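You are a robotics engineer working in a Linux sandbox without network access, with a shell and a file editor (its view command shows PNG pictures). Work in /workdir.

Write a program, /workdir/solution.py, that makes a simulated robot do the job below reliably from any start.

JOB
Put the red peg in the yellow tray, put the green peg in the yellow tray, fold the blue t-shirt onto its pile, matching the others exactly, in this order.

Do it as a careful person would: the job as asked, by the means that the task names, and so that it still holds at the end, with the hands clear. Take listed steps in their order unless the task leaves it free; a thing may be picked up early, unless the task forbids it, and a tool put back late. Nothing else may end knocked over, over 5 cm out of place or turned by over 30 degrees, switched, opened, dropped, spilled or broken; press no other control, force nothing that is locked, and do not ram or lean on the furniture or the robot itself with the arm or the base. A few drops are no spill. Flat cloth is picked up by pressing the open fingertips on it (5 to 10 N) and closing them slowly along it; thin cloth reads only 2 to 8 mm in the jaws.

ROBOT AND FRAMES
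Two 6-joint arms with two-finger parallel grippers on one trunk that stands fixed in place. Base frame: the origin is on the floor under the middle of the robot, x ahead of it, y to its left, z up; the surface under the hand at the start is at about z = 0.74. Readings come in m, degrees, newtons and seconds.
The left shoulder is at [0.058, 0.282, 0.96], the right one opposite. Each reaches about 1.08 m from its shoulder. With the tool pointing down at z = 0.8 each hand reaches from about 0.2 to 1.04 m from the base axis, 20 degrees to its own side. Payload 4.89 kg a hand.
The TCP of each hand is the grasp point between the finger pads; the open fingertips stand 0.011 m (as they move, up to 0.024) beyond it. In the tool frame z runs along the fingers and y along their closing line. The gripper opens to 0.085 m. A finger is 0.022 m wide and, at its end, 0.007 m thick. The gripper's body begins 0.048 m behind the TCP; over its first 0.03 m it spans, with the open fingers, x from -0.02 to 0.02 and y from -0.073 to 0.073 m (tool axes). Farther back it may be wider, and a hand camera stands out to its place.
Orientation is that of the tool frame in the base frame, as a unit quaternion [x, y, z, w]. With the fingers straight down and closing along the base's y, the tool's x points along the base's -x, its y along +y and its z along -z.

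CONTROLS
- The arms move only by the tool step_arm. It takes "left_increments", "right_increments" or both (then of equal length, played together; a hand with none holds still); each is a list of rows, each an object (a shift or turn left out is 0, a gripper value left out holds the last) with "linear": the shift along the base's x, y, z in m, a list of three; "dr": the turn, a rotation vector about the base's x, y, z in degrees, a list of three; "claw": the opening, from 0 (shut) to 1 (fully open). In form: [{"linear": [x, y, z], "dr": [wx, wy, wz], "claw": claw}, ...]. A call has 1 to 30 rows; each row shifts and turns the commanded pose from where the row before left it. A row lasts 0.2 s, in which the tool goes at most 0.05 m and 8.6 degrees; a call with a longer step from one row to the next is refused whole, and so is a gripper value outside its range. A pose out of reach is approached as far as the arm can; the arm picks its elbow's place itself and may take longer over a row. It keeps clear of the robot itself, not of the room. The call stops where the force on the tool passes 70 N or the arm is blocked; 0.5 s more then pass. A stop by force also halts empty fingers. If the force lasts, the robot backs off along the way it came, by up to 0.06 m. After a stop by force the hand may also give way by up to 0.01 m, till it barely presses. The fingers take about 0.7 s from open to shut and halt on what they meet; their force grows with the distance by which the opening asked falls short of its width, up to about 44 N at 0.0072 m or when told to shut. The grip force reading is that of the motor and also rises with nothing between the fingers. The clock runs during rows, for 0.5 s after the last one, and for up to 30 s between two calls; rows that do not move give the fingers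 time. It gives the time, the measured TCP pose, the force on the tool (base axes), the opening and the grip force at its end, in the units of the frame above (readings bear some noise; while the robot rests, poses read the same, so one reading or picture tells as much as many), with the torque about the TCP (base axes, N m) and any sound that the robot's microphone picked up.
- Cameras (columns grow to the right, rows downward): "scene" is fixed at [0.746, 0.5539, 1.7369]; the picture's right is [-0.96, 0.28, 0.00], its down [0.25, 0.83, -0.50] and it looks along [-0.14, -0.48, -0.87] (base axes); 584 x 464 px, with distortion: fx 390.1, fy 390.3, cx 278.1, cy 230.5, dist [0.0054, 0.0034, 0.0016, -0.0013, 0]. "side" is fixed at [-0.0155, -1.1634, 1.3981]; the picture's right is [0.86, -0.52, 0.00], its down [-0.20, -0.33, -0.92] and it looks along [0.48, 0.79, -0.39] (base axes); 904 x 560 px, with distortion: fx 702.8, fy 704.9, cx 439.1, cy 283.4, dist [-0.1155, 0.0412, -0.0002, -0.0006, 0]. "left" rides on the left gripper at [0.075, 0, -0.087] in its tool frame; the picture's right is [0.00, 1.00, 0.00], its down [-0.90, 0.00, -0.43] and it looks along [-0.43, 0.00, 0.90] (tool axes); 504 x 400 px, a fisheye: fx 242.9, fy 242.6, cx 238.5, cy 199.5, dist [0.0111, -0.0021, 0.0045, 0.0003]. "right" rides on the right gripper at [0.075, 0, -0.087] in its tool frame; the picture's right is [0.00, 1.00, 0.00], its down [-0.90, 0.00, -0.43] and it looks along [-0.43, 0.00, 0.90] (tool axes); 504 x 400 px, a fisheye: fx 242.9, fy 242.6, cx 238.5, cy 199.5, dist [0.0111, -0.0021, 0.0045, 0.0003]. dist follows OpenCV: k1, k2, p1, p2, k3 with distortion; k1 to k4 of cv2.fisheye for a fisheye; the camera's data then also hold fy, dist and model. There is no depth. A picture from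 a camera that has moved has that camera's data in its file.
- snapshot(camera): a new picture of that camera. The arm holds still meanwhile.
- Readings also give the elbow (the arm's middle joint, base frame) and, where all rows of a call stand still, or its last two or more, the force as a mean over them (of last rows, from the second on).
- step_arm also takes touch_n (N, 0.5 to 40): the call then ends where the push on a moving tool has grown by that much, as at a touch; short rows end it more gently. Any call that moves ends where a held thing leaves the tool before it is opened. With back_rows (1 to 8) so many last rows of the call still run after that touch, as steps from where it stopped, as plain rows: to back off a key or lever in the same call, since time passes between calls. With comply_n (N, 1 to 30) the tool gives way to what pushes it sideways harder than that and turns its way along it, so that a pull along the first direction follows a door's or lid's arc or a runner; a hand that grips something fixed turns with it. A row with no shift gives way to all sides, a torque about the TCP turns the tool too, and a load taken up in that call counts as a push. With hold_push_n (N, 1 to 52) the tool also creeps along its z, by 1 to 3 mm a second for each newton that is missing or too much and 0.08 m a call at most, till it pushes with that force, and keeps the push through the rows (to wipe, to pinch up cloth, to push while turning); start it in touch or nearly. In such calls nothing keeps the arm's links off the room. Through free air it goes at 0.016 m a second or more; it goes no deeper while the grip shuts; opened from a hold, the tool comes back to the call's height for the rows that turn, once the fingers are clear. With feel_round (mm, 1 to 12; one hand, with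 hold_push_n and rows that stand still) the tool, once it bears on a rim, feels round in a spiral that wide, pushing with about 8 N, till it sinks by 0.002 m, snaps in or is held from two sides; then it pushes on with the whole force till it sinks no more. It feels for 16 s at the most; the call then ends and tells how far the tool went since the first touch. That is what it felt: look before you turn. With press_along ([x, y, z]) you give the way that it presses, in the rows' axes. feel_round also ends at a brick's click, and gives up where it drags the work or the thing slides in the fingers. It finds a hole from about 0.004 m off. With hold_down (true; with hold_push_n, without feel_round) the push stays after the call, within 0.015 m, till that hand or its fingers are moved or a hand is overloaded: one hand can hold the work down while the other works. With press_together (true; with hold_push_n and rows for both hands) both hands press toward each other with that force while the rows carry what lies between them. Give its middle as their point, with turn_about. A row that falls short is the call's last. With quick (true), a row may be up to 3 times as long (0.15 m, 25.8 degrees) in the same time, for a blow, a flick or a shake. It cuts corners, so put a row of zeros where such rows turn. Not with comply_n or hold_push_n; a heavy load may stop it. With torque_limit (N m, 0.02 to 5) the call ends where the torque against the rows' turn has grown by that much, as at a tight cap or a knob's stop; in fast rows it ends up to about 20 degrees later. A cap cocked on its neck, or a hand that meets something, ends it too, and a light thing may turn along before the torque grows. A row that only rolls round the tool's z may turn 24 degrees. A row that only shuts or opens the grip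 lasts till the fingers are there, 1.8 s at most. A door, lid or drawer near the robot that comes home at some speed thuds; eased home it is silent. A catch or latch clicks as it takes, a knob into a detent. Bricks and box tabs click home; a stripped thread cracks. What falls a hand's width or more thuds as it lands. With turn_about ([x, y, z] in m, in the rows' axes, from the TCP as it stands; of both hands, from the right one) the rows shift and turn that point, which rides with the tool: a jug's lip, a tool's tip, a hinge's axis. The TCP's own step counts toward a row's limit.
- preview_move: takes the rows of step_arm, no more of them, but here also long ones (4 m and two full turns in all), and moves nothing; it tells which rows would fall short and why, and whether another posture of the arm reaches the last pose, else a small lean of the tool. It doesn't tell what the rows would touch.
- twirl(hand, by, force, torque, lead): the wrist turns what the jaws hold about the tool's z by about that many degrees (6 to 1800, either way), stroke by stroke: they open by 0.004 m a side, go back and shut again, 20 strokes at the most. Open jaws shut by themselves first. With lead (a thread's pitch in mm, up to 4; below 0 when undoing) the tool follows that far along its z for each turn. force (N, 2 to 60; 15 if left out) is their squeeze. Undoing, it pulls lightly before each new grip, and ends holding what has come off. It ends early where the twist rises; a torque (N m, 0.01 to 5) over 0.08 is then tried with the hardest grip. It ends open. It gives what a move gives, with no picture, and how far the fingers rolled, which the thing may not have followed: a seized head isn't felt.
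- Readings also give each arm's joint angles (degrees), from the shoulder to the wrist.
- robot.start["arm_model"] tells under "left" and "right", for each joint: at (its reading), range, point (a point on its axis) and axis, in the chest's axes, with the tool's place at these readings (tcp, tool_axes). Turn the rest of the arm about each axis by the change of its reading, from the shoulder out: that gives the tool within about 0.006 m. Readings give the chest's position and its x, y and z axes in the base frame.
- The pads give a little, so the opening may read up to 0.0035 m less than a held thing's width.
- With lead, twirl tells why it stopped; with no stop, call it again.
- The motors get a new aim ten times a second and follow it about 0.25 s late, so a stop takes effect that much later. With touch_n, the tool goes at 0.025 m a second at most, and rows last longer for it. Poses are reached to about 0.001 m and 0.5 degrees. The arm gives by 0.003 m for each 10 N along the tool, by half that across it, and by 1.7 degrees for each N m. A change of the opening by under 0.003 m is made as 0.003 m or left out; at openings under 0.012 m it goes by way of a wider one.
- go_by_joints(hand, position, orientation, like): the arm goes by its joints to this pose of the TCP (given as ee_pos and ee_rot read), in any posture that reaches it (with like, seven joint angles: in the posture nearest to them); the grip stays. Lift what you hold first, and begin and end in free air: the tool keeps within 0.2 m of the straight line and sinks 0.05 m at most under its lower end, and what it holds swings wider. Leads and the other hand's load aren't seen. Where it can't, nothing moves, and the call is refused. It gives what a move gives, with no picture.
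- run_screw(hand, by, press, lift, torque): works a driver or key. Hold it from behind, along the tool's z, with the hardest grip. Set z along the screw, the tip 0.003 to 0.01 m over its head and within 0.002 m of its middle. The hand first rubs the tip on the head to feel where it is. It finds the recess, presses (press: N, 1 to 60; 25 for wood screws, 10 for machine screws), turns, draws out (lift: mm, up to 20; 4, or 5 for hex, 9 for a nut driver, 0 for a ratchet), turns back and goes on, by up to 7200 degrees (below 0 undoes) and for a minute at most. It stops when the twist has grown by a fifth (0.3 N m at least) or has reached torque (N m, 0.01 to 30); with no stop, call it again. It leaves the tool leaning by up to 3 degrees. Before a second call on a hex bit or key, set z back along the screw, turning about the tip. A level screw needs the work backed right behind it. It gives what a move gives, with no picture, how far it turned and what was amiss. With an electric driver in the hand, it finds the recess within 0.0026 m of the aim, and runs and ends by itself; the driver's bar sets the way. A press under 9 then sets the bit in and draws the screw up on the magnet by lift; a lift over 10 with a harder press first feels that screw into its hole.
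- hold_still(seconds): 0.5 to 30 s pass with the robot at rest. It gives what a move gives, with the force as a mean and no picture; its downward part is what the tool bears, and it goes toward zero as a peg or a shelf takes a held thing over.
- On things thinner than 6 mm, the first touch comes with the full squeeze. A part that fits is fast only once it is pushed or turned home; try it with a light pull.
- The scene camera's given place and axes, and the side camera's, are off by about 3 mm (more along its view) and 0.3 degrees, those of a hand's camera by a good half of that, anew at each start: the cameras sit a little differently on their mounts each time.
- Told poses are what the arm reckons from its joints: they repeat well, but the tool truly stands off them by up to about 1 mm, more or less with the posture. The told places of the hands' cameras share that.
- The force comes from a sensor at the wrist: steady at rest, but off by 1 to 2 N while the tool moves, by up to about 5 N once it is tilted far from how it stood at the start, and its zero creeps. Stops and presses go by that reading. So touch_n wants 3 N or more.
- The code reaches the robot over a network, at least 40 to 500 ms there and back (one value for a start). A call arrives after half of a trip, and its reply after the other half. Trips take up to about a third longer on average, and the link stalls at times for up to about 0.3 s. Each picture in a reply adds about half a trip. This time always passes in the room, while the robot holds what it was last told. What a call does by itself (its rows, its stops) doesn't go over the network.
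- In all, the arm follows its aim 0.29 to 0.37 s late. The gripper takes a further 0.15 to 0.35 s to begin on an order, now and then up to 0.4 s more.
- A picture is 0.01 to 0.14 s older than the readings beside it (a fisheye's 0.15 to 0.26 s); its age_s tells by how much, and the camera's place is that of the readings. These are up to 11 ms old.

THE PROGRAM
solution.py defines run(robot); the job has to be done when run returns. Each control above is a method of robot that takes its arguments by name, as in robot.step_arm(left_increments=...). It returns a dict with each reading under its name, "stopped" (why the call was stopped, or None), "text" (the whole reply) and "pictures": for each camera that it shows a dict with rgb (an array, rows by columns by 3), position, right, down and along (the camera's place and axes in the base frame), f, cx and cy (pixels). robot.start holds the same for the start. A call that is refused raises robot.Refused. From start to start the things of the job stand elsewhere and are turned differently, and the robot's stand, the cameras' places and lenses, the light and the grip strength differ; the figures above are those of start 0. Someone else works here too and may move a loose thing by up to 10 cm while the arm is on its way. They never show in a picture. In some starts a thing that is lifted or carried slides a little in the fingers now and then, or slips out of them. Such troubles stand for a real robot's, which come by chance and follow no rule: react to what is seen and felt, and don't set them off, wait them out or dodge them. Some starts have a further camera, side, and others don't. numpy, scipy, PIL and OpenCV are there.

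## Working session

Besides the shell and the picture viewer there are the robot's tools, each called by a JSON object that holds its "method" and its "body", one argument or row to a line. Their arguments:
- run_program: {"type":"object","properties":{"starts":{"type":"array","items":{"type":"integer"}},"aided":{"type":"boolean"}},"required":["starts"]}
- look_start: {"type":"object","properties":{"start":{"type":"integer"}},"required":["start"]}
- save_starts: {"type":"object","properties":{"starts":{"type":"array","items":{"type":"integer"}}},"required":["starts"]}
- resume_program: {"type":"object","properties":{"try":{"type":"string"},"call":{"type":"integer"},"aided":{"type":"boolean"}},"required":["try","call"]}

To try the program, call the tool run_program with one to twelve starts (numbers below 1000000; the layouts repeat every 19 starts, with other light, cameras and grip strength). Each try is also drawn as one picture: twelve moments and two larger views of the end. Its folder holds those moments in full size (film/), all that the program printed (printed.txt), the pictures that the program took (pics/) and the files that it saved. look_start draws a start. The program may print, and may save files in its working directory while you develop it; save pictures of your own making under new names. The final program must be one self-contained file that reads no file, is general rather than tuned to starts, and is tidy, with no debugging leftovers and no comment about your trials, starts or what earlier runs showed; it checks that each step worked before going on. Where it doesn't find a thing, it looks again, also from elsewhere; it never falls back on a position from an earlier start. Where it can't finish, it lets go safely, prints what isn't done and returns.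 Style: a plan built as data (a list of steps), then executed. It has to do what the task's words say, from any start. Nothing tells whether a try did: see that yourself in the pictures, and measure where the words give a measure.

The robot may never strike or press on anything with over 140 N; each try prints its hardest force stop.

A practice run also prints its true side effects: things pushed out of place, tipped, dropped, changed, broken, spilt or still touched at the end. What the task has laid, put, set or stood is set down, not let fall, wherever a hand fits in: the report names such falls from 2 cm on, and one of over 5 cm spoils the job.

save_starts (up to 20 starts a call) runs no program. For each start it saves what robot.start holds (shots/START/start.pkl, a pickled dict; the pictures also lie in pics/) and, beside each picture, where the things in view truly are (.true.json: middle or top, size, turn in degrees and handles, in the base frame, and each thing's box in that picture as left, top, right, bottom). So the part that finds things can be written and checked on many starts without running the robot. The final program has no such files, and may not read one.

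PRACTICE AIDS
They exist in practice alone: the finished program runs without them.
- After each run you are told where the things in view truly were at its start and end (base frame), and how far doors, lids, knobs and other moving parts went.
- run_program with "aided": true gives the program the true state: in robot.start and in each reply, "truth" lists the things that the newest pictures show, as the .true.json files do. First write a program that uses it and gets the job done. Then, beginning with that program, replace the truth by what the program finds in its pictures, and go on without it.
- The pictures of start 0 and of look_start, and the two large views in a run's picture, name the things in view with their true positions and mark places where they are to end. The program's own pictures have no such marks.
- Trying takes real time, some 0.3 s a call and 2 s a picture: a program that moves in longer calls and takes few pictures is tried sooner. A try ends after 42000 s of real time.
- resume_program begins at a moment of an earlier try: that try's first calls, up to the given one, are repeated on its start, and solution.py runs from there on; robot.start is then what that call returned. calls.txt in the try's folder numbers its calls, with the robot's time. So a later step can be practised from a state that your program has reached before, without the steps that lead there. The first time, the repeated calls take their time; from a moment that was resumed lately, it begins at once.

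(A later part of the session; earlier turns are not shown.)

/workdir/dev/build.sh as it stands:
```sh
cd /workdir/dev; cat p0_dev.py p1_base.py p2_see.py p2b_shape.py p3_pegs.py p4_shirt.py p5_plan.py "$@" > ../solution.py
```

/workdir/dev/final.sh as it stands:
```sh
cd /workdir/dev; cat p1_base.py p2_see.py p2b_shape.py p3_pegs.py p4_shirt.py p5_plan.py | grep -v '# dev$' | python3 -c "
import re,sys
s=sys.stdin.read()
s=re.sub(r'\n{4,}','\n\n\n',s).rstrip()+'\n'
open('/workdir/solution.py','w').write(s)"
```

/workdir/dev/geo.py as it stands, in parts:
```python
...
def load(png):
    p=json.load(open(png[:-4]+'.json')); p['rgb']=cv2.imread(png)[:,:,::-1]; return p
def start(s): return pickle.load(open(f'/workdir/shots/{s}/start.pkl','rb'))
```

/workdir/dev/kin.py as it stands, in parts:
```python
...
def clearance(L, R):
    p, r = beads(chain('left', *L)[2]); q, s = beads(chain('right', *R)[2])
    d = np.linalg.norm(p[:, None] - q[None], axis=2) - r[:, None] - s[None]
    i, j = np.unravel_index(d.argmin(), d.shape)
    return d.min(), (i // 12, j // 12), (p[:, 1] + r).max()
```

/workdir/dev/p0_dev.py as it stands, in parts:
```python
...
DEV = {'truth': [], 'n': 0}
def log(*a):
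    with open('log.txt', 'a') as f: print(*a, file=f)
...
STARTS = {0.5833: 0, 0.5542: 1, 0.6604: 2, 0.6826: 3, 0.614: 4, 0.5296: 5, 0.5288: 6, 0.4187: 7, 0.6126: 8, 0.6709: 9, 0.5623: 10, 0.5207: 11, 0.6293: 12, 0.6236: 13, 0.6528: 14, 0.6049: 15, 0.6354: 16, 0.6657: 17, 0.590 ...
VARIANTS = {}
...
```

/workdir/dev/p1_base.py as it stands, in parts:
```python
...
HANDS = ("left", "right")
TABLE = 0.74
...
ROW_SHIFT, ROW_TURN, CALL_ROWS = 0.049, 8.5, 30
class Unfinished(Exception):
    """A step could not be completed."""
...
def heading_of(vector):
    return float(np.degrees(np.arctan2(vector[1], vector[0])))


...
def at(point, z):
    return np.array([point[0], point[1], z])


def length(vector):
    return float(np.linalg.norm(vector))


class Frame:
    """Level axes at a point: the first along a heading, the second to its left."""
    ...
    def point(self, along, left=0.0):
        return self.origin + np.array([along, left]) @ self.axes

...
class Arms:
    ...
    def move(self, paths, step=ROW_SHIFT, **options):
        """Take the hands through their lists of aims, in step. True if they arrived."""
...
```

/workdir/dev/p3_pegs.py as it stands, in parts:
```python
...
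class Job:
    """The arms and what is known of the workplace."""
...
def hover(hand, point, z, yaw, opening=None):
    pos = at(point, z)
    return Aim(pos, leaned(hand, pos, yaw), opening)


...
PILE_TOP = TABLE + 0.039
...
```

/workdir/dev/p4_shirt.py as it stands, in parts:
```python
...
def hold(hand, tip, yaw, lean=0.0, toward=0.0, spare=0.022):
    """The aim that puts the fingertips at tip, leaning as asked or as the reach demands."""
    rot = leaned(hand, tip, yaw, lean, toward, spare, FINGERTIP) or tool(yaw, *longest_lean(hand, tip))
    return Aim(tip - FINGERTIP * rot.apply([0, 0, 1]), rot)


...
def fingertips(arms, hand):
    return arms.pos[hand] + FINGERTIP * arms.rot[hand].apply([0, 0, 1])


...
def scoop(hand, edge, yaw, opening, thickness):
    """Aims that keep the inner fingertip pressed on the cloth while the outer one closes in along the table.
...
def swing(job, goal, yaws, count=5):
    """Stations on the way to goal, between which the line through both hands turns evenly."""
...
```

```bash
cd /workdir/dev; cat > e18.py <<'EOF'

import itertools
exec(KIN)
def run(robot):
    job = Job(robot); arms = job.arms
    k = STARTS.get(robot.start['left_ee_pos'][0]) if not hasattr(robot, 'k') else robot.k
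    def cl():
        r = arms.reading
        c = clearance(*[(np.array(r[h + '_ee_pos']), Rotation.from_quat(r[h + '_ee_rot'])) for h in HANDS]); return round(c[0], 3), int(c[1][0]), int(c[1][1])
    def go(name, stations, step=ROW_SHIFT):
        ok = arms.move({h: [s[h] for s in stations] for h in HANDS}, step)
        c = min((round(c[0], 3), int(c[1][0]), int(c[1][1])) for c in (clearance(*[(s[h].pos, s[h].rot) for h in HANDS]) for s in stations))
        log('R', name, 'ok' if ok else 'FAIL %.3f %s %s' % (arms.missed, arms.reading['stopped'], cl()), 'model', c)
        return ok
    def home():
        for _ in range(2):
            if arms.move({h: [hover(h, p, 1.25, 0.0, 0.1)] for h, p in zip(HANDS, ((0.6, 0.15), (0.6, -0.3)))}): break
    signs = dict(zip(HANDS, (1, -1)))
    def station(frame, floor, along, height, forward=0.0, inward=15.0, spacing=0.205):
        aims = {}
        for hand, sign in signs.items():
            tilt = np.array([forward, -sign * inward]) @ frame.axes
            tip = at(frame.point(along, sign * spacing / 2), floor + height)
            aims[hand] = hold(hand, tip, frame.heading, length(tilt), heading_of(tilt), 0.01)
        return aims
    drop = .268; near = -.17; end = near + drop
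    def pile_case(p, clear, mid, step=ROW_SHIFT):
        pile = Frame(p[:2], p[2]); bundle = Frame((.552, .04), -88); name = f'pile {p} {clear} {mid} {step}'
        go('setup', [station(bundle, TABLE, .09, drop + .11, 0, 5)])
        go(name + ' swing', swing(job, station(pile, PILE_TOP, near - .01, drop + .05, *clear), (bundle.heading, pile.heading)), step)
        go(name + ' lay', [station(pile, PILE_TOP, near + .005, drop - .015, *clear), station(pile, PILE_TOP, end - .12, .145, mid), station(pile, PILE_TOP, end - .025, .06, 35), station(pile, PILE_TOP, end, .04, 35, 20)], .035)
        home()
    def half_case(neck, heading, narrow):
        strip = Frame(neck, heading); paths = {}
        for hand, sign in zip(HANDS, (-1, 1)):
            corner = Frame(strip.point(-.015, sign * (.138 - narrow / 2)), strip.heading + sign * 30)
            try: paths[hand] = scoop(hand, Frame(corner.point(0.008), corner.heading), corner.heading - 90, .05, 0.004)
            except Unfinished: log('R half', neck, heading, narrow, 'unreachable'); return
        arms.move({hand: [hover(hand, np.add(spot, (.03, .05)), 1.33, 0.0, 1.0)] for hand, spot in zip(HANDS, ((0.57, 0.25), (0.57, -0.33)))})
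        go(f'half {neck} {heading} {narrow}', [{h: p[0]._replace(pos=p[0].pos + [0, 0, rise]) for h, p in paths.items()} for rise in (.08, .07)])
    def lift_case(x, heading, spacing):
        bundle = Frame((x, .04), heading); pile = Frame((.56, -.5), 2); name = f'lift {x} {heading} {spacing}'
        go('setup', [station(bundle, TABLE, drop - .03, .1, 0, 15, spacing)])
        go(name, [station(bundle, TABLE, drop - .09, .19, 0, 15, spacing), station(bundle, TABLE, .09, drop + .11, 0, 5, spacing)])
        go(name + ' swing', swing(job, station(pile, PILE_TOP, near - .01, drop + .05, -16, 2, spacing + .01), (bundle.heading, pile.heading)))
        home()
    P = [(.5128, -.5087, 5), (.455, -.47, 3), (.465, -.414, 3), (.508, -.532, 1), (.567, -.591, 1), (.44, -.48, 5), (.46, -.53, 3), (.49, -.53, 5)]
    home()
    if k == 14:
        pile_case(P[0], (0, 5), 21); pile_case(P[0], (0, 5), 21, .02)
        for p in P[1:]: pile_case(p, (0, 5), 21)
    if k == 16:
        for p in P: pile_case(p, (-16, 2), 21)
    if k == 4:
        for p in P: pile_case(p, (-20, 0), 8)
    if k == 10:
        for neck, heading, narrow in itertools.product([(.55, .39), (.55, .46)], (86, 95), (0, .02, .04, .06)): half_case(neck, heading, narrow)
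    if k == 0:
        for neck, heading, narrow in itertools.product([(.52, .39), (.61, .39)], (86, 95), (0, .02, .04, .06)): half_case(neck, heading, narrow)
    if k == 6:
        for c in itertools.product((.55, .61), (-94, -84), (.2, .18, .16)): lift_case(*c)
EOF
(echo "KIN='''"; cat kin.py; echo "'''") > ../tmp/kin_s.py; sh build.sh ../tmp/kin_s.py e18.py; rm -f ../tmp/log.txt; CL=-1 python3 dry.py 14 16 4 10 0 6 | tail -30; grep "^R" ../tmp/log.txt | grep -v setup | cut -c1-150 | tail -70
```

```text
start 14
  t 125.8
start 16
  t 108.5
start 4
  t 110.1
start 10
  t 138.9
start 0
  t 135.3
start 6
  t 149.5
R pile (0.455, -0.47, 3) (-20, 0) 8 0.049 swing ok model (np.float64(0.069), 6, 5)
R pile (0.455, -0.47, 3) (-20, 0) 8 0.049 lay ok model (np.float64(0.056), 6, 5)
R pile (0.465, -0.414, 3) (-20, 0) 8 0.049 swing ok model (np.float64(0.066), 6, 5)
R pile (0.465, -0.414, 3) (-20, 0) 8 0.049 lay ok model (np.float64(0.07), 6, 5)
R pile (0.508, -0.532, 1) (-20, 0) 8 0.049 swing ok model (np.float64(0.079), 5, 6)
R pile (0.508, -0.532, 1) (-20, 0) 8 0.049 lay ok model (np.float64(0.084), 5, 0)
R pile (0.567, -0.591, 1) (-20, 0) 8 0.049 swing ok model (np.float64(0.079), 5, 6)
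R pile (0.567, -0.591, 1) (-20, 0) 8 0.049 lay ok model (np.float64(0.095), 5, 1)
R pile (0.44, -0.48, 5) (-20, 0) 8 0.049 swing ok model (np.float64(0.061), 6, 5)
R pile (0.44, -0.48, 5) (-20, 0) 8 0.049 lay ok model (np.float64(0.04), 5, 0)
R pile (0.46, -0.53, 3) (-20, 0) 8 0.049 swing ok model (np.float64(0.063), 5, 1)
R pile (0.46, -0.53, 3) (-20, 0) 8 0.049 lay ok model (np.float64(0.035), 5, 0)
R pile (0.49, -0.53, 5) (-20, 0) 8 0.049 swing ok model (np.float64(0.076), 5, 1)
R pile (0.49, -0.53, 5) (-20, 0) 8 0.049 lay ok model (np.float64(0.056), 5, 0)
R half (0.55, 0.39) 86 0 ok model (np.float64(0.028), 3, 6)
R half (0.55, 0.39) 86 0.02 ok model (np.float64(0.023), 3, 6)
R half (0.55, 0.39) 86 0.04 ok model (np.float64(0.017), 3, 6)
R half (0.55, 0.39) 86 0.06 ok model (np.float64(0.012), 5, 6)
R half (0.55, 0.39) 95 0 ok model (np.float64(0.054), 3, 6)
R half (0.55, 0.39) 95 0.02 ok model (np.float64(0.047), 5, 6)
R half (0.55, 0.39) 95 0.04 ok model (np.float64(0.027), 5, 6)
R half (0.55, 0.39) 95 0.06 ok model (np.float64(0.007), 5, 6)
R half (0.55, 0.46) 86 0 ok model (np.float64(0.036), 1, 5)
R half (0.55, 0.46) 86 0.02 ok model (np.float64(0.047), 1, 5)
R half (0.55, 0.46) 86 0.04 ok model (np.float64(0.052), 3, 6)
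R half (0.55, 0.46) 86 0.06 ok model (np.float64(0.045), 3, 6)
R half (0.55, 0.46) 95 0 ok model (np.float64(0.051), 1, 5)
R half (0.55, 0.46) 95 0.02 ok model (np.float64(0.053), 3, 6)
R half (0.55, 0.46) 95 0.04 ok model (np.float64(0.046), 3, 6)
R half (0.55, 0.46) 95 0.06 ok model (np.float64(0.054), 5, 6)
R half (0.52, 0.39) 86 0 ok model (np.float64(0.031), 3, 6)
R half (0.52, 0.39) 86 0.02 ok model (np.float64(0.025), 3, 6)
R half (0.52, 0.39) 86 0.04 ok model (np.float64(0.018), 3, 6)
R half (0.52, 0.39) 86 0.06 ok model (np.float64(0.013), 5, 6)
R half (0.52, 0.39) 95 0 ok model (np.float64(0.055), 3, 6)
R half (0.52, 0.39) 95 0.02 ok model (np.float64(0.047), 5, 6)
R half (0.52, 0.39) 95 0.04 ok model (np.float64(0.027), 5, 6)
R half (0.52, 0.39) 95 0.06 ok model (np.float64(0.007), 5, 6)
R half (0.61, 0.39) 86 0 ok model (np.float64(0.033), 3, 6)
R half (0.61, 0.39) 86 0.02 ok model (np.float64(0.029), 3, 6)
R half (0.61, 0.39) 86 0.04 ok model (np.float64(0.025), 3, 6)
R half (0.61, 0.39) 86 0.06 ok model (np.float64(0.022), 3, 6)
R half (0.61, 0.39) 95 0 ok model (np.float64(0.049), 3, 6)
R half (0.61, 0.39) 95 0.02 ok model (np.float64(0.044), 3, 6)
R half (0.61, 0.39) 95 0.04 ok model (np.float64(0.026), 5, 6)
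R half (0.61, 0.39) 95 0.06 ok model (np.float64(0.007), 5, 6)
R lift 0.55 -94 0.2 ok model (np.float64(0.056), 5, 6)
R lift 0.55 -94 0.2 swing ok model (np.float64(0.067), 5, 6)
R lift 0.55 -94 0.18 ok model (np.float64(0.038), 5, 6)
R lift 0.55 -94 0.18 swing ok model (np.float64(0.053), 5, 6)
R lift 0.55 -94 0.16 ok model (np.float64(0.021), 5, 6)
R lift 0.55 -94 0.16 swing ok model (np.float64(0.038), 5, 6)
R lift 0.55 -84 0.2 ok model (np.float64(0.069), 5, 6)
R lift 0.55 -84 0.2 swing ok model (np.float64(0.081), 5, 6)
R lift 0.55 -84 0.18 ok model (np.float64(0.052), 5, 6)
R lift 0.55 -84 0.18 swing ok model (np.float64(0.066), 4, 6)
R lift 0.55 -84 0.16 ok model (np.float64(0.036), 5, 6)
R lift 0.55 -84 0.16 swing ok model (np.float64(0.05), 5, 6)
R lift 0.61 -94 0.2 ok model (np.float64(0.034), 5, 6)
R lift 0.61 -94 0.2 swing ok model (np.float64(0.065), 5, 6)
R lift 0.61 -94 0.18 ok model (np.float64(0.023), 5, 6)
R lift 0.61 -94 0.18 swing ok model (np.float64(0.05), 5, 6)
R lift 0.61 -94 0.16 ok model (np.float64(0.012), 5, 6)
R lift 0.61 -94 0.16 swing ok model (np.float64(0.036), 4, 6)
R lift 0.61 -84 0.2 ok model (np.float64(0.053), 5, 6)
R lift 0.61 -84 0.2 swing ok model (np.float64(0.078), 5, 6)
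R lift 0.61 -84 0.18 ok model (np.float64(0.041), 5, 6)
R lift 0.61 -84 0.18 swing ok model (np.float64(0.063), 4, 6)
R lift 0.61 -84 0.16 ok model (np.float64(0.029), 5, 6)
R lift 0.61 -84 0.16 swing ok model (np.float64(0.048), 5, 6)
```

{"method": "run_program", "body": {
  "starts": [14,16,4,10,0,6],
  "aided": true
}}

```text
start 14: the program ran to its end; ended at 2 s after 1 calls; force stops 0; side effects: none; picture: runs/028_start14/film.png
truly, at the start (base frame, m): red peg middle [0.818, 0.352, 0.748], turned -67.0 degrees; peg tray top [0.93, -0.59, 0.744], turned -90.0 degrees; green peg middle [0.791, 0.211, 0.748], turned 152.0 degrees; blue t-shirt middle [0.671, -0.157, 0.749], its own corners (two of the hem, then the upper outer ends) [[0.697, -0.18, 0.767], [0.657, -0.062, 0.75], [0.721, -0.264, 0.771], [0.693, 0.165, 0.741]], the middle of its top edge [0.829, -0.195, 0.742], 44% lying open; folded blue t-shirt middle [0.664, -0.576, 0.769], turned -88.0 degrees; folded blue t-shirt middle [0.682, -0.582, 0.749], turned -91.0 degrees
truly, at the end (base frame, m): red peg middle [0.818, 0.352, 0.748], turned -67.0 degrees; peg tray top [0.93, -0.59, 0.744], turned -90.0 degrees; green peg middle [0.791, 0.211, 0.748], turned 152.0 degrees; blue t-shirt middle [0.671, -0.157, 0.749], its own corners (two of the hem, then the upper outer ends) [[0.697, -0.18, 0.767], [0.657, -0.062, 0.75], [0.721, -0.264, 0.771], [0.693, 0.165, 0.741]], the middle of its top edge [0.829, -0.195, 0.742], 44% lying open

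start 16: the program ran to its end; ended at 2 s after 1 calls; force stops 0; side effects: none; picture: runs/028_start16/film.png
truly, at the start (base frame, m): red peg middle [0.656, 0.27, 0.748], turned 175.0 degrees; peg tray top [0.88, -0.54, 0.744], turned -90.0 degrees; green peg middle [0.849, 0.316, 0.748], turned 49.0 degrees; blue t-shirt middle [0.621, -0.107, 0.749], its own corners (two of the hem, then the upper outer ends) [[0.647, -0.13, 0.767], [0.607, -0.012, 0.75], [0.671, -0.214, 0.771], [0.643, 0.215, 0.741]], the middle of its top edge [0.779, -0.145, 0.742], 44% lying open; folded blue t-shirt middle [0.616, -0.575, 0.769], turned -87.0 degrees; folded blue t-shirt middle [0.632, -0.578, 0.749], turned -89.0 degrees; yellow tray middle [0.88, -0.54, 0.755], turned -90.0 degrees
truly, at the end (base frame, m): red peg middle [0.656, 0.27, 0.748], turned 175.0 degrees; peg tray top [0.88, -0.54, 0.744], turned -90.0 degrees; green peg middle [0.849, 0.316, 0.748], turned 49.0 degrees; blue t-shirt middle [0.621, -0.107, 0.749], its own corners (two of the hem, then the upper outer ends) [[0.647, -0.13, 0.767], [0.607, -0.012, 0.75], [0.671, -0.214, 0.771], [0.643, 0.215, 0.741]], the middle of its top edge [0.779, -0.145, 0.742], 44% lying open

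start 4: the program ran to its end; ended at 2 s after 1 calls; force stops 0; side effects: none; picture: runs/028_start4/film.png
truly, at the start (base frame, m): red peg middle [0.721, 0.437, 0.748], turned 94.0 degrees; peg tray top [0.88, -0.49, 0.744], turned -90.0 degrees; green peg middle [0.907, 0.302, 0.748], turned -121.0 degrees; blue t-shirt middle [0.64, -0.028, 0.749], its own corners (two of the hem, then the upper outer ends) [[0.663, -0.054, 0.767], [0.637, 0.068, 0.75], [0.677, -0.141, 0.771], [0.698, 0.289, 0.741]], the middle of its top edge [0.793, -0.084, 0.742], 44% lying open; folded blue t-shirt middle [0.611, -0.525, 0.769], turned -91.0 degrees; folded blue t-shirt middle [0.628, -0.534, 0.749], turned -94.0 degrees
truly, at the end (base frame, m): red peg middle [0.721, 0.437, 0.748], turned 94.0 degrees; peg tray top [0.88, -0.49, 0.744], turned -90.0 degrees; green peg middle [0.907, 0.302, 0.748], turned -121.0 degrees; blue t-shirt middle [0.64, -0.028, 0.749], its own corners (two of the hem, then the upper outer ends) [[0.663, -0.054, 0.767], [0.637, 0.068, 0.75], [0.677, -0.141, 0.771], [0.698, 0.289, 0.741]], the middle of its top edge [0.793, -0.084, 0.742], 44% lying open

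start 10: the program ran to its end; ended at 2 s after 1 calls; force stops 0; side effects: none; picture: runs/028_start10/film.png
truly, at the start (base frame, m): red peg middle [0.671, 0.507, 0.748], turned 14.0 degrees; peg tray top [0.83, -0.44, 0.744], turned -90.0 degrees; green peg middle [0.694, 0.271, 0.748], turned -95.0 degrees; blue t-shirt middle [0.551, -0.007, 0.749], its own corners (two of the hem, then the upper outer ends) [[0.577, -0.03, 0.767], [0.537, 0.088, 0.75], [0.601, -0.115, 0.771], [0.573, 0.315, 0.741]], the middle of its top edge [0.709, -0.045, 0.742], 44% lying open; folded blue t-shirt middle [0.57, -0.424, 0.769], turned -88.0 degrees; folded blue t-shirt middle [0.588, -0.43, 0.749], turned -91.0 degrees
truly, at the end (base frame, m): red peg middle [0.671, 0.507, 0.748], turned 14.0 degrees; peg tray top [0.83, -0.44, 0.744], turned -90.0 degrees; green peg middle [0.694, 0.271, 0.748], turned -95.0 degrees; blue t-shirt middle [0.551, -0.007, 0.749], its own corners (two of the hem, then the upper outer ends) [[0.577, -0.03, 0.767], [0.537, 0.088, 0.75], [0.601, -0.115, 0.771], [0.573, 0.315, 0.741]], the middle of its top edge [0.709, -0.045, 0.742], 44% lying open

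start 0: the program ran to its end; ended at 2 s after 1 calls; force stops 0; side effects: none; picture: runs/028_start0/film.png
truly, at the start (base frame, m): red peg middle [0.707, 0.401, 0.748], turned 88.0 degrees; peg tray top [0.78, -0.44, 0.744], turned -90.0 degrees; green peg middle [0.77, 0.426, 0.748], turned 123.0 degrees; blue t-shirt middle [0.582, 0.017, 0.749], its own corners (two of the hem, then the upper outer ends) [[0.611, -0.001, 0.767], [0.553, 0.109, 0.75], [0.649, -0.08, 0.771], [0.55, 0.338, 0.741]], the middle of its top edge [0.744, 0.006, 0.742], 43% lying open; folded blue t-shirt middle [0.514, -0.444, 0.769], turned -88.0 degrees; folded blue t-shirt middle [0.532, -0.449, 0.749], turned -91.0 degrees
truly, at the end (base frame, m): red peg middle [0.707, 0.401, 0.748], turned 88.0 degrees; peg tray top [0.78, -0.44, 0.744], turned -90.0 degrees; green peg middle [0.77, 0.426, 0.748], turned 123.0 degrees; blue t-shirt middle [0.582, 0.017, 0.749], its own corners (two of the hem, then the upper outer ends) [[0.611, -0.001, 0.767], [0.553, 0.109, 0.75], [0.649, -0.08, 0.771], [0.55, 0.338, 0.741]], the middle of its top edge [0.744, 0.006, 0.742], 43% lying open

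start 6: the program ran to its end; ended at 2 s after 1 calls; force stops 0; side effects: none; picture: runs/028_start6/film.png
truly, at the start (base frame, m): red peg middle [0.74, 0.283, 0.748], turned 111.0 degrees; peg tray top [0.88, -0.49, 0.744], turned -90.0 degrees; green peg middle [0.548, 0.339, 0.748], turned 91.0 degrees; blue t-shirt middle [0.641, -0.023, 0.749], its own corners (two of the hem, then the upper outer ends) [[0.661, -0.052, 0.767], [0.652, 0.073, 0.75], [0.662, -0.139, 0.771], [0.735, 0.278, 0.761]], the middle of its top edge [0.786, -0.1, 0.742], 44% lying open; folded blue t-shirt middle [0.612, -0.467, 0.769], turned -92.0 degrees; folded blue t-shirt middle [0.628, -0.479, 0.749], turned -95.0 degrees
truly, at the end (base frame, m): red peg middle [0.74, 0.283, 0.748], turned 111.0 degrees; peg tray top [0.88, -0.49, 0.744], turned -90.0 degrees; green peg middle [0.548, 0.339, 0.748], turned 91.0 degrees; blue t-shirt middle [0.641, -0.023, 0.749], its own corners (two of the hem, then the upper outer ends) [[0.661, -0.052, 0.767], [0.652, 0.073, 0.75], [0.662, -0.139, 0.771], [0.735, 0.278, 0.761]], the middle of its top edge [0.786, -0.1, 0.742], 44% lying open
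```

```bash
cd /workdir/dev; sed -i "s/if not hasattr(robot, 'k') else robot.k/if 'DRY' not in globals() else robot.k; log('k', k, robot.start['left_ee_pos'])/" e18.py; sh build.sh ../tmp/kin_s.py e18.py; cat ../runs/028_start14/log.txt | cut -c1-200; python3 -c "
import pickle
for k in (14,16,4,10,0,6): print(k,pickle.load(open(f'/workdir/shots/{k}/start.pkl','rb'))['left_ee_pos'])"
```

```text
1 [home] t=1.7 rows=5 wall=5 stop=None | l [0.6, 0.15, 1.251] F [0.3, 0.2, -0.1] w 0.008 ff 0.0 | r [0.6, -0.3, 1.25] F [0.1, 0.2, -0.2] w 0.0088 ff 0.1
     T [[0.697, -0.18, 0.767], [0.657, -0.062, 0.75], [0.721, -0.264, 0.771], [0.693, 0.165, 0.741]] [0.829, -0.195, 0.742] 0.44 0.796 [[0.683, 0.174, 0.741], [0.504, 0.046, 0.751], [0.57, -0.385, 0.7
14 [0.6528, 0.2386, 1.0697]
16 [0.6354, 0.3021, 1.0165]
4 [0.614, 0.2305, 0.9871]
10 [0.5623, 0.2632, 1.0037]
0 [0.5833, 0.2762, 1.0553]
6 [0.5288, 0.1851, 1.0115]
```

{"method": "run_program", "body": {
  "starts": [14,16,4,10,0,6],
  "aided": true
}}

```text
start 14: the program ran to its end; ended at 144 s after 38 calls; force stops 0; side effects: none; picture: runs/029_start14/film.png
truly, at the start (base frame, m): red peg middle [0.818, 0.352, 0.748], turned -67.0 degrees; peg tray top [0.93, -0.59, 0.744], turned -90.0 degrees; green peg middle [0.791, 0.211, 0.748], turned 152.0 degrees; blue t-shirt middle [0.671, -0.157, 0.749], its own corners (two of the hem, then the upper outer ends) [[0.697, -0.18, 0.767], [0.657, -0.062, 0.75], [0.721, -0.264, 0.771], [0.693, 0.165, 0.741]], the middle of its top edge [0.829, -0.195, 0.742], 44% lying open; folded blue t-shirt middle [0.664, -0.576, 0.769], turned -88.0 degrees; folded blue t-shirt middle [0.682, -0.582, 0.749], turned -91.0 degrees
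truly, at the end (base frame, m): red peg middle [0.818, 0.352, 0.748], turned -67.0 degrees; peg tray top [0.93, -0.59, 0.744], turned -90.0 degrees; green peg middle [0.791, 0.211, 0.748], turned 152.0 degrees; blue t-shirt middle [0.671, -0.157, 0.749], its own corners (two of the hem, then the upper outer ends) [[0.697, -0.18, 0.767], [0.657, -0.062, 0.75], [0.721, -0.264, 0.771], [0.693, 0.165, 0.741]], the middle of its top edge [0.829, -0.195, 0.742], 44% lying open

start 16: the program ran to its end; ended at 127 s after 33 calls; force stops 0; side effects: none; picture: runs/029_start16/film.png
truly, at the start (base frame, m): red peg middle [0.656, 0.27, 0.748], turned 175.0 degrees; peg tray top [0.88, -0.54, 0.744], turned -90.0 degrees; green peg middle [0.849, 0.316, 0.748], turned 49.0 degrees; blue t-shirt middle [0.621, -0.107, 0.749], its own corners (two of the hem, then the upper outer ends) [[0.647, -0.13, 0.767], [0.607, -0.012, 0.75], [0.671, -0.214, 0.771], [0.643, 0.215, 0.741]], the middle of its top edge [0.779, -0.145, 0.742], 44% lying open; folded blue t-shirt middle [0.616, -0.575, 0.769], turned -87.0 degrees; folded blue t-shirt middle [0.632, -0.578, 0.749], turned -89.0 degrees; yellow tray middle [0.88, -0.54, 0.755], turned -90.0 degrees
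truly, at the end (base frame, m): red peg middle [0.656, 0.27, 0.748], turned 175.0 degrees; peg tray top [0.88, -0.54, 0.744], turned -90.0 degrees; green peg middle [0.849, 0.316, 0.748], turned 49.0 degrees; blue t-shirt middle [0.621, -0.107, 0.749], its own corners (two of the hem, then the upper outer ends) [[0.647, -0.13, 0.767], [0.607, -0.012, 0.75], [0.671, -0.214, 0.771], [0.643, 0.215, 0.741]], the middle of its top edge [0.779, -0.145, 0.742], 44% lying open

start 4: the program ran to its end; ended at 129 s after 33 calls; force stops 0; side effects: none; picture: runs/029_start4/film.png
truly, at the start (base frame, m): red peg middle [0.721, 0.437, 0.748], turned 94.0 degrees; peg tray top [0.88, -0.49, 0.744], turned -90.0 degrees; green peg middle [0.907, 0.302, 0.748], turned -121.0 degrees; blue t-shirt middle [0.64, -0.028, 0.749], its own corners (two of the hem, then the upper outer ends) [[0.663, -0.054, 0.767], [0.637, 0.068, 0.75], [0.677, -0.141, 0.771], [0.698, 0.289, 0.741]], the middle of its top edge [0.793, -0.084, 0.742], 44% lying open; folded blue t-shirt middle [0.611, -0.525, 0.769], turned -91.0 degrees; folded blue t-shirt middle [0.628, -0.534, 0.749], turned -94.0 degrees
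truly, at the end (base frame, m): red peg middle [0.721, 0.437, 0.748], turned 94.0 degrees; peg tray top [0.88, -0.49, 0.744], turned -90.0 degrees; green peg middle [0.907, 0.302, 0.748], turned -121.0 degrees; blue t-shirt middle [0.64, -0.028, 0.749], its own corners (two of the hem, then the upper outer ends) [[0.663, -0.054, 0.767], [0.637, 0.068, 0.75], [0.677, -0.141, 0.771], [0.698, 0.289, 0.741]], the middle of its top edge [0.793, -0.084, 0.742], 44% lying open

start 10: the program ran to its end; ended at 143 s after 33 calls; force stops 0; side effects: none; picture: runs/029_start10/film.png
truly, at the start (base frame, m): red peg middle [0.671, 0.507, 0.748], turned 14.0 degrees; peg tray top [0.83, -0.44, 0.744], turned -90.0 degrees; green peg middle [0.694, 0.271, 0.748], turned -95.0 degrees; blue t-shirt middle [0.551, -0.007, 0.749], its own corners (two of the hem, then the upper outer ends) [[0.577, -0.03, 0.767], [0.537, 0.088, 0.75], [0.601, -0.115, 0.771], [0.573, 0.315, 0.741]], the middle of its top edge [0.709, -0.045, 0.742], 44% lying open; folded blue t-shirt middle [0.57, -0.424, 0.769], turned -88.0 degrees; folded blue t-shirt middle [0.588, -0.43, 0.749], turned -91.0 degrees
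truly, at the end (base frame, m): red peg middle [0.671, 0.507, 0.748], turned 14.0 degrees; peg tray top [0.83, -0.44, 0.744], turned -90.0 degrees; green peg middle [0.694, 0.271, 0.748], turned -95.0 degrees; blue t-shirt middle [0.551, -0.007, 0.749], its own corners (two of the hem, then the upper outer ends) [[0.577, -0.03, 0.767], [0.537, 0.088, 0.75], [0.601, -0.115, 0.771], [0.573, 0.315, 0.741]], the middle of its top edge [0.709, -0.045, 0.742], 44% lying open

start 0: the program ran to its end; ended at 142 s after 33 calls; force stops 0; side effects: none; picture: runs/029_start0/film.png
truly, at the start (base frame, m): red peg middle [0.707, 0.401, 0.748], turned 88.0 degrees; peg tray top [0.78, -0.44, 0.744], turned -90.0 degrees; green peg middle [0.77, 0.426, 0.748], turned 123.0 degrees; blue t-shirt middle [0.582, 0.017, 0.749], its own corners (two of the hem, then the upper outer ends) [[0.611, -0.001, 0.767], [0.553, 0.109, 0.75], [0.649, -0.08, 0.771], [0.55, 0.338, 0.741]], the middle of its top edge [0.744, 0.006, 0.742], 43% lying open; folded blue t-shirt middle [0.514, -0.444, 0.769], turned -88.0 degrees; folded blue t-shirt middle [0.532, -0.449, 0.749], turned -91.0 degrees
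truly, at the end (base frame, m): red peg middle [0.707, 0.401, 0.748], turned 88.0 degrees; peg tray top [0.78, -0.44, 0.744], turned -90.0 degrees; green peg middle [0.77, 0.426, 0.748], turned 123.0 degrees; blue t-shirt middle [0.582, 0.017, 0.749], its own corners (two of the hem, then the upper outer ends) [[0.611, -0.001, 0.767], [0.553, 0.109, 0.75], [0.649, -0.08, 0.771], [0.55, 0.338, 0.741]], the middle of its top edge [0.744, 0.006, 0.742], 43% lying open

start 6: the program ran to its end; ended at 174 s after 49 calls; force stops 0; side effects: none; picture: runs/029_start6/film.png
truly, at the start (base frame, m): red peg middle [0.74, 0.283, 0.748], turned 111.0 degrees; peg tray top [0.88, -0.49, 0.744], turned -90.0 degrees; green peg middle [0.548, 0.339, 0.748], turned 91.0 degrees; blue t-shirt middle [0.641, -0.023, 0.749], its own corners (two of the hem, then the upper outer ends) [[0.661, -0.052, 0.767], [0.652, 0.073, 0.75], [0.662, -0.139, 0.771], [0.735, 0.278, 0.761]], the middle of its top edge [0.786, -0.1, 0.742], 44% lying open; folded blue t-shirt middle [0.612, -0.467, 0.769], turned -92.0 degrees; folded blue t-shirt middle [0.628, -0.479, 0.749], turned -95.0 degrees
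truly, at the end (base frame, m): red peg middle [0.74, 0.283, 0.748], turned 111.0 degrees; peg tray top [0.88, -0.49, 0.744], turned -90.0 degrees; green peg middle [0.548, 0.339, 0.748], turned 91.0 degrees; blue t-shirt middle [0.641, -0.023, 0.749], its own corners (two of the hem, then the upper outer ends) [[0.661, -0.052, 0.767], [0.652, 0.073, 0.75], [0.662, -0.139, 0.771], [0.735, 0.278, 0.761]], the middle of its top edge [0.786, -0.1, 0.742], 44% lying open
```

```bash
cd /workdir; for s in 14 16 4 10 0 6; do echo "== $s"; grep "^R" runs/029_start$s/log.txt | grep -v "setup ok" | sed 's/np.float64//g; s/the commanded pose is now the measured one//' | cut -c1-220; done
```

```text
== 14
R pile (0.5128, -0.5087, 5) (0, 5) 21 0.049 swing ok model ((0.045), 5, 2)
R pile (0.5128, -0.5087, 5) (0, 5) 21 0.049 lay ok model ((0.057), 5, 1)
R pile (0.5128, -0.5087, 5) (0, 5) 21 0.02 swing ok model ((0.045), 5, 2)
R pile (0.5128, -0.5087, 5) (0, 5) 21 0.02 lay ok model ((0.057), 5, 1)
R pile (0.455, -0.47, 3) (0, 5) 21 0.049 swing ok model ((0.044), 5, 2)
R pile (0.455, -0.47, 3) (0, 5) 21 0.049 lay ok model ((0.028), 8, 0)
R pile (0.465, -0.414, 3) (0, 5) 21 0.049 swing ok model ((0.064), 8, 1)
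R pile (0.465, -0.414, 3) (0, 5) 21 0.049 lay ok model ((0.039), 8, 1)
R pile (0.508, -0.532, 1) (0, 5) 21 0.049 swing ok model ((0.039), 5, 1)
R pile (0.508, -0.532, 1) (0, 5) 21 0.049 lay ok model ((0.051), 5, 1)
R pile (0.567, -0.591, 1) (0, 5) 21 0.049 swing ok model ((0.049), 5, 1)
R pile (0.567, -0.591, 1) (0, 5) 21 0.049 lay ok model ((0.059), 5, 1)
R pile (0.44, -0.48, 5) (0, 5) 21 0.049 swing ok model ((0.028), 5, 2)
R pile (0.44, -0.48, 5) (0, 5) 21 0.049 lay FAIL 0.218 None ((0.013), 8, 1) model ((0.009), 8, 0)
R pile (0.46, -0.53, 3) (0, 5) 21 0.049 swing FAIL 0.033 None ((0.039), 5, 2) model ((-0.002), 5, 2)
R pile (0.46, -0.53, 3) (0, 5) 21 0.049 lay FAIL 0.382 None ((0.039), 5, 1) model ((0.008), 5, 1)
R pile (0.49, -0.53, 5) (0, 5) 21 0.049 swing FAIL 0.033 None ((0.046), 5, 2) model ((0.013), 5, 1)
R pile (0.49, -0.53, 5) (0, 5) 21 0.049 lay ok model ((0.025), 5, 1)
== 16
R pile (0.5128, -0.5087, 5) (-16, 2) 21 0.049 swing ok model ((0.08), 5, 6)
R pile (0.5128, -0.5087, 5) (-16, 2) 21 0.049 lay ok model ((0.079), 5, 1)
R pile (0.455, -0.47, 3) (-16, 2) 21 0.049 swing ok model ((0.066), 6, 5)
R pile (0.455, -0.47, 3) (-16, 2) 21 0.049 lay ok model ((0.028), 8, 0)
R pile (0.465, -0.414, 3) (-16, 2) 21 0.049 swing ok model ((0.072), 6, 5)
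R pile (0.465, -0.414, 3) (-16, 2) 21 0.049 lay ok model ((0.051), 8, 0)
R pile (0.508, -0.532, 1) (-16, 2) 21 0.049 swing ok model ((0.079), 5, 6)
R pile (0.508, -0.532, 1) (-16, 2) 21 0.049 lay ok model ((0.078), 5, 1)
R pile (0.567, -0.591, 1) (-16, 2) 21 0.049 swing ok model ((0.079), 5, 1)
R pile (0.567, -0.591, 1) (-16, 2) 21 0.049 lay ok model ((0.09), 5, 1)
R pile (0.44, -0.48, 5) (-16, 2) 21 0.049 swing ok model ((0.064), 6, 5)
R pile (0.44, -0.48, 5) (-16, 2) 21 0.049 lay ok model ((0.009), 8, 0)
R pile (0.46, -0.53, 3) (-16, 2) 21 0.049 swing ok model ((0.054), 5, 2)
R pile (0.46, -0.53, 3) (-16, 2) 21 0.049 lay ok model ((0.035), 5, 0)
R pile (0.49, -0.53, 5) (-16, 2) 21 0.049 swing ok model ((0.064), 5, 1)
R pile (0.49, -0.53, 5) (-16, 2) 21 0.049 lay ok model ((0.052), 5, 1)
== 4
R pile (0.5128, -0.5087, 5) (-20, 0) 8 0.049 swing ok model ((0.08), 5, 6)
R pile (0.5128, -0.5087, 5) (-20, 0) 8 0.049 lay ok model ((0.085), 5, 0)
R pile (0.455, -0.47, 3) (-20, 0) 8 0.049 swing ok model ((0.069), 6, 5)
R pile (0.455, -0.47, 3) (-20, 0) 8 0.049 lay ok model ((0.056), 6, 5)
R pile (0.465, -0.414, 3) (-20, 0) 8 0.049 swing ok model ((0.066), 6, 5)
R pile (0.465, -0.414, 3) (-20, 0) 8 0.049 lay ok model ((0.07), 6, 5)
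R pile (0.508, -0.532, 1) (-20, 0) 8 0.049 swing ok model ((0.079), 5, 6)
R pile (0.508, -0.532, 1) (-20, 0) 8 0.049 lay ok model ((0.084), 5, 0)
R pile (0.567, -0.591, 1) (-20, 0) 8 0.049 swing ok model ((0.079), 5, 6)
R pile (0.567, -0.591, 1) (-20, 0) 8 0.049 lay ok model ((0.095), 5, 1)
R pile (0.44, -0.48, 5) (-20, 0) 8 0.049 swing ok model ((0.061), 6, 5)
R pile (0.44, -0.48, 5) (-20, 0) 8 0.049 lay ok model ((0.04), 5, 0)
R pile (0.46, -0.53, 3) (-20, 0) 8 0.049 swing ok model ((0.063), 5, 1)
R pile (0.46, -0.53, 3) (-20, 0) 8 0.049 lay ok model ((0.035), 5, 0)
R pile (0.49, -0.53, 5) (-20, 0) 8 0.049 swing ok model ((0.076), 5, 1)
R pile (0.49, -0.53, 5) (-20, 0) 8 0.049 lay ok model ((0.056), 5, 0)
== 10
R half (0.55, 0.39) 86 0 ok model ((0.028), 3, 6)
R half (0.55, 0.39) 86 0.02 ok model ((0.023), 3, 6)
R half (0.55, 0.39) 86 0.04 ok model ((0.017), 3, 6)
R half (0.55, 0.39) 86 0.06 FAIL 0.132 None ((-0.001), 5, 6) model ((0.012), 5, 6)
R half (0.55, 0.39) 95 0 ok model ((0.054), 3, 6)
R half (0.55, 0.39) 95 0.02 ok model ((0.047), 5, 6)
R half (0.55, 0.39) 95 0.04 ok model ((0.027), 5, 6)
R half (0.55, 0.39) 95 0.06 ok model ((0.007), 5, 6)
R half (0.55, 0.46) 86 0 ok model ((0.036), 1, 5)
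R half (0.55, 0.46) 86 0.02 ok model ((0.047), 1, 5)
R half (0.55, 0.46) 86 0.04 ok model ((0.052), 3, 6)
R half (0.55, 0.46) 86 0.06 ok model ((0.045), 3, 6)
R half (0.55, 0.46) 95 0 ok model ((0.051), 1, 5)
R half (0.55, 0.46) 95 0.02 ok model ((0.053), 3, 6)
R half (0.55, 0.46) 95 0.04 ok model ((0.046), 3, 6)
R half (0.55, 0.46) 95 0.06 ok model ((0.054), 5, 6)
== 0
R half (0.52, 0.39) 86 0 ok model ((0.031), 3, 6)
R half (0.52, 0.39) 86 0.02 ok model ((0.025), 3, 6)
R half (0.52, 0.39) 86 0.04 ok model ((0.018), 3, 6)
R half (0.52, 0.39) 86 0.06 ok model ((0.013), 5, 6)
R half (0.52, 0.39) 95 0 ok model ((0.055), 3, 6)
R half (0.52, 0.39) 95 0.02 ok model ((0.047), 5, 6)
R half (0.52, 0.39) 95 0.04 ok model ((0.027), 5, 6)
R half (0.52, 0.39) 95 0.06 ok model ((0.007), 5, 6)
R half (0.61, 0.39) 86 0 ok model ((0.033), 3, 6)
R half (0.61, 0.39) 86 0.02 ok model ((0.029), 3, 6)
R half (0.61, 0.39) 86 0.04 ok model ((0.025), 3, 6)
R half (0.61, 0.39) 86 0.06 ok model ((0.022), 3, 6)
R half (0.61, 0.39) 95 0 ok model ((0.049), 3, 6)
R half (0.61, 0.39) 95 0.02 ok model ((0.044), 3, 6)
R half (0.61, 0.39) 95 0.04 ok model ((0.026), 5, 6)
R half (0.61, 0.39) 95 0.06 ok model ((0.007), 5, 6)
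== 6
R lift 0.55 -94 0.2 ok model ((0.056), 5, 6)
R lift 0.55 -94 0.2 swing ok model ((0.067), 5, 6)
R lift 0.55 -94 0.18 ok model ((0.038), 5, 6)
R lift 0.55 -94 0.18 swing ok model ((0.053), 5, 6)
R lift 0.55 -94 0.16 ok model ((0.021), 5, 6)
R lift 0.55 -94 0.16 swing ok model ((0.038), 5, 6)
R lift 0.55 -84 0.2 ok model ((0.069), 5, 6)
R lift 0.55 -84 0.2 swing ok model ((0.081), 5, 6)
R lift 0.55 -84 0.18 ok model ((0.052), 5, 6)
R lift 0.55 -84 0.18 swing ok model ((0.066), 4, 6)
R lift 0.55 -84 0.16 ok model ((0.036), 5, 6)
R lift 0.55 -84 0.16 swing ok model ((0.05), 5, 6)
R lift 0.61 -94 0.2 ok model ((0.034), 5, 6)
R lift 0.61 -94 0.2 swing ok model ((0.065), 5, 6)
R lift 0.61 -94 0.18 ok model ((0.023), 5, 6)
R lift 0.61 -94 0.18 swing ok model ((0.05), 5, 6)
R lift 0.61 -94 0.16 ok model ((0.012), 5, 6)
R lift 0.61 -94 0.16 swing ok model ((0.036), 4, 6)
R lift 0.61 -84 0.2 ok model ((0.053), 5, 6)
R lift 0.61 -84 0.2 swing ok model ((0.078), 5, 6)
R lift 0.61 -84 0.18 ok model ((0.041), 5, 6)
R lift 0.61 -84 0.18 swing ok model ((0.063), 4, 6)
R lift 0.61 -84 0.16 ok model ((0.029), 5, 6)
R lift 0.61 -84 0.16 swing ok model ((0.048), 5, 6)
```

```bash
cd /workdir/dev; cat > e19.py <<'EOF'

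VARIANTS.update({0: dict(inject=["the shirt does not lie flat"]), 12: dict(inject=["the first fold is out of place"]),
                 17: dict(inject=["the second fold is out of place"])})
EOF
sh build.sh e19.py; CL=.03 NOISE=3 python3 dry.py 0 12 17 5 18 13 2>&1 | grep -v Warn; cat > ../tmp/lg.py <<'EOF'

_n=[0]
_carry=carry
def carry(job,*st,**k):
    _carry(job,*st,**k); _n[0]+=1
    if _n[0]==int(__import__('os').environ['AT']): print('   fail at',DEV['stage'],[fingertips(job.arms,h).round(2) for h in HANDS]); raise Unfinished('x')
_lg=let_go_safely
def let_go_safely(job):
    _lg(job); print('   ->',[fingertips(job.arms,h).round(2) for h in HANDS]); raise SystemExit
EOF
sh build.sh ../tmp/lg.py; for a in 3 6 7 11 12 16 19 22 23 25 26; do AT=$a CL=.02 NOISE=3 python3 dry.py 5 2>&1 | grep -v "Warn\|^start\|Could"; done; sh build.sh e19.py
```

```text
  return _methods._mean(a, axis=axis, dtype=dtype,
  ret = ret.dtype.type(ret / rcount)
start 0
Could not check that it lies flat: the shirt does not lie flat.
Could not check that it lies flat: the shirt lies face down.
Both pegs are in the tray and the shirt is folded on its pile.
  t 188.1
start 12
Could not check the first fold: the first fold is out of place.
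Both pegs are in the tray and the shirt is folded on its pile.
  t 175.6
start 17
Could not check the second fold: the second fold is out of place.
Both pegs are in the tray and the shirt is folded on its pile.
  t 190.9
start 5
Both pegs are in the tray and the shirt is folded on its pile.
  t 132.0
start 18
  call 58 lay_on_pile carry 1200  clear 0.025 (8, 0)
Both pegs are in the tray and the shirt is folded on its pile.
  t 122.9
start 13
  call 44 fold_in_half take_cloth 1034  wall -0.020
Both pegs are in the tray and the shirt is folded on its pile.
  t 151.7
   fail at spread_shirt [array([0.83, 0.17, 0.97]), array([ 0.87, -0.13,  1.  ])]
   -> [array([0.67, 0.17, 0.86]), array([ 0.7 , -0.14,  0.89])]
   fail at spread_shirt [array([0.97, 0.34, 1.31]), array([ 0.97, -0.2 ,  1.31])]
   -> [array([0.54, 0.34, 0.87]), array([ 0.54, -0.21,  0.87])]
   fail at spread_shirt [array([0.37, 0.34, 0.75]), array([ 0.37, -0.26,  0.75])]
   -> [array([0.38, 0.34, 0.82]), array([ 0.38, -0.26,  0.82])]
  return _methods._mean(a, axis=axis, dtype=dtype,
  ret = ret.dtype.type(ret / rcount)
   fail at fold_first_side [array([0.43, 0.38, 0.75]), array([ 0.43, -0.25,  0.75])]
   -> [array([0.42, 0.38, 0.82]), array([ 0.42, -0.25,  0.82])]
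  return _methods._mean(a, axis=axis, dtype=dtype,
  ret = ret.dtype.type(ret / rcount)
   fail at fold_second_side [array([0.9 , 0.26, 0.78]), array([ 0.8 , -0.22,  0.78])]
   -> [array([0.88, 0.26, 0.85]), array([ 0.78, -0.22,  0.85])]
  return _methods._mean(a, axis=axis, dtype=dtype,
  ret = ret.dtype.type(ret / rcount)
   fail at fold_in_half [array([0.68, 0.38, 0.74]), array([0.43, 0.37, 0.74])]
   -> [array([0.68, 0.39, 0.81]), array([0.42, 0.35, 0.81])]
  return _methods._mean(a, axis=axis, dtype=dtype,
  ret = ret.dtype.type(ret / rcount)
   fail at slide_bundle [array([ 0.69, -0.01,  0.75]), array([ 0.46, -0.02,  0.75])]
   -> [array([0.68, 0.  , 0.82]), array([ 0.46, -0.02,  0.82])]
  return _methods._mean(a, axis=axis, dtype=dtype,
  ret = ret.dtype.type(ret / rcount)
   fail at lay_on_pile [array([ 0.7 , -0.19,  0.74]), array([ 0.47, -0.2 ,  0.74])]
   -> [array([ 0.69, -0.17,  0.81]), array([ 0.46, -0.2 ,  0.81])]
  return _methods._mean(a, axis=axis, dtype=dtype,
  ret = ret.dtype.type(ret / rcount)
   fail at lay_on_pile [array([ 0.68, -0.01,  1.12]), array([ 0.48, -0.02,  1.12])]
   -> [array([ 0.72, -0.  ,  0.88]), array([ 0.53, -0.02,  0.88])]
  return _methods._mean(a, axis=axis, dtype=dtype,
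  ret = ret.dtype.type(ret / rcount)
   fail at lay_on_pile [array([ 0.6, -0.4,  0.8]), array([ 0.6 , -0.61,  0.8 ])]
   -> [array([ 0.57, -0.37,  0.86]), array([ 0.58, -0.62,  0.86])]
  return _methods._mean(a, axis=axis, dtype=dtype,
  ret = ret.dtype.type(ret / rcount)
Both pegs are in the tray and the shirt is folded on its pile.
  t 132.0
```

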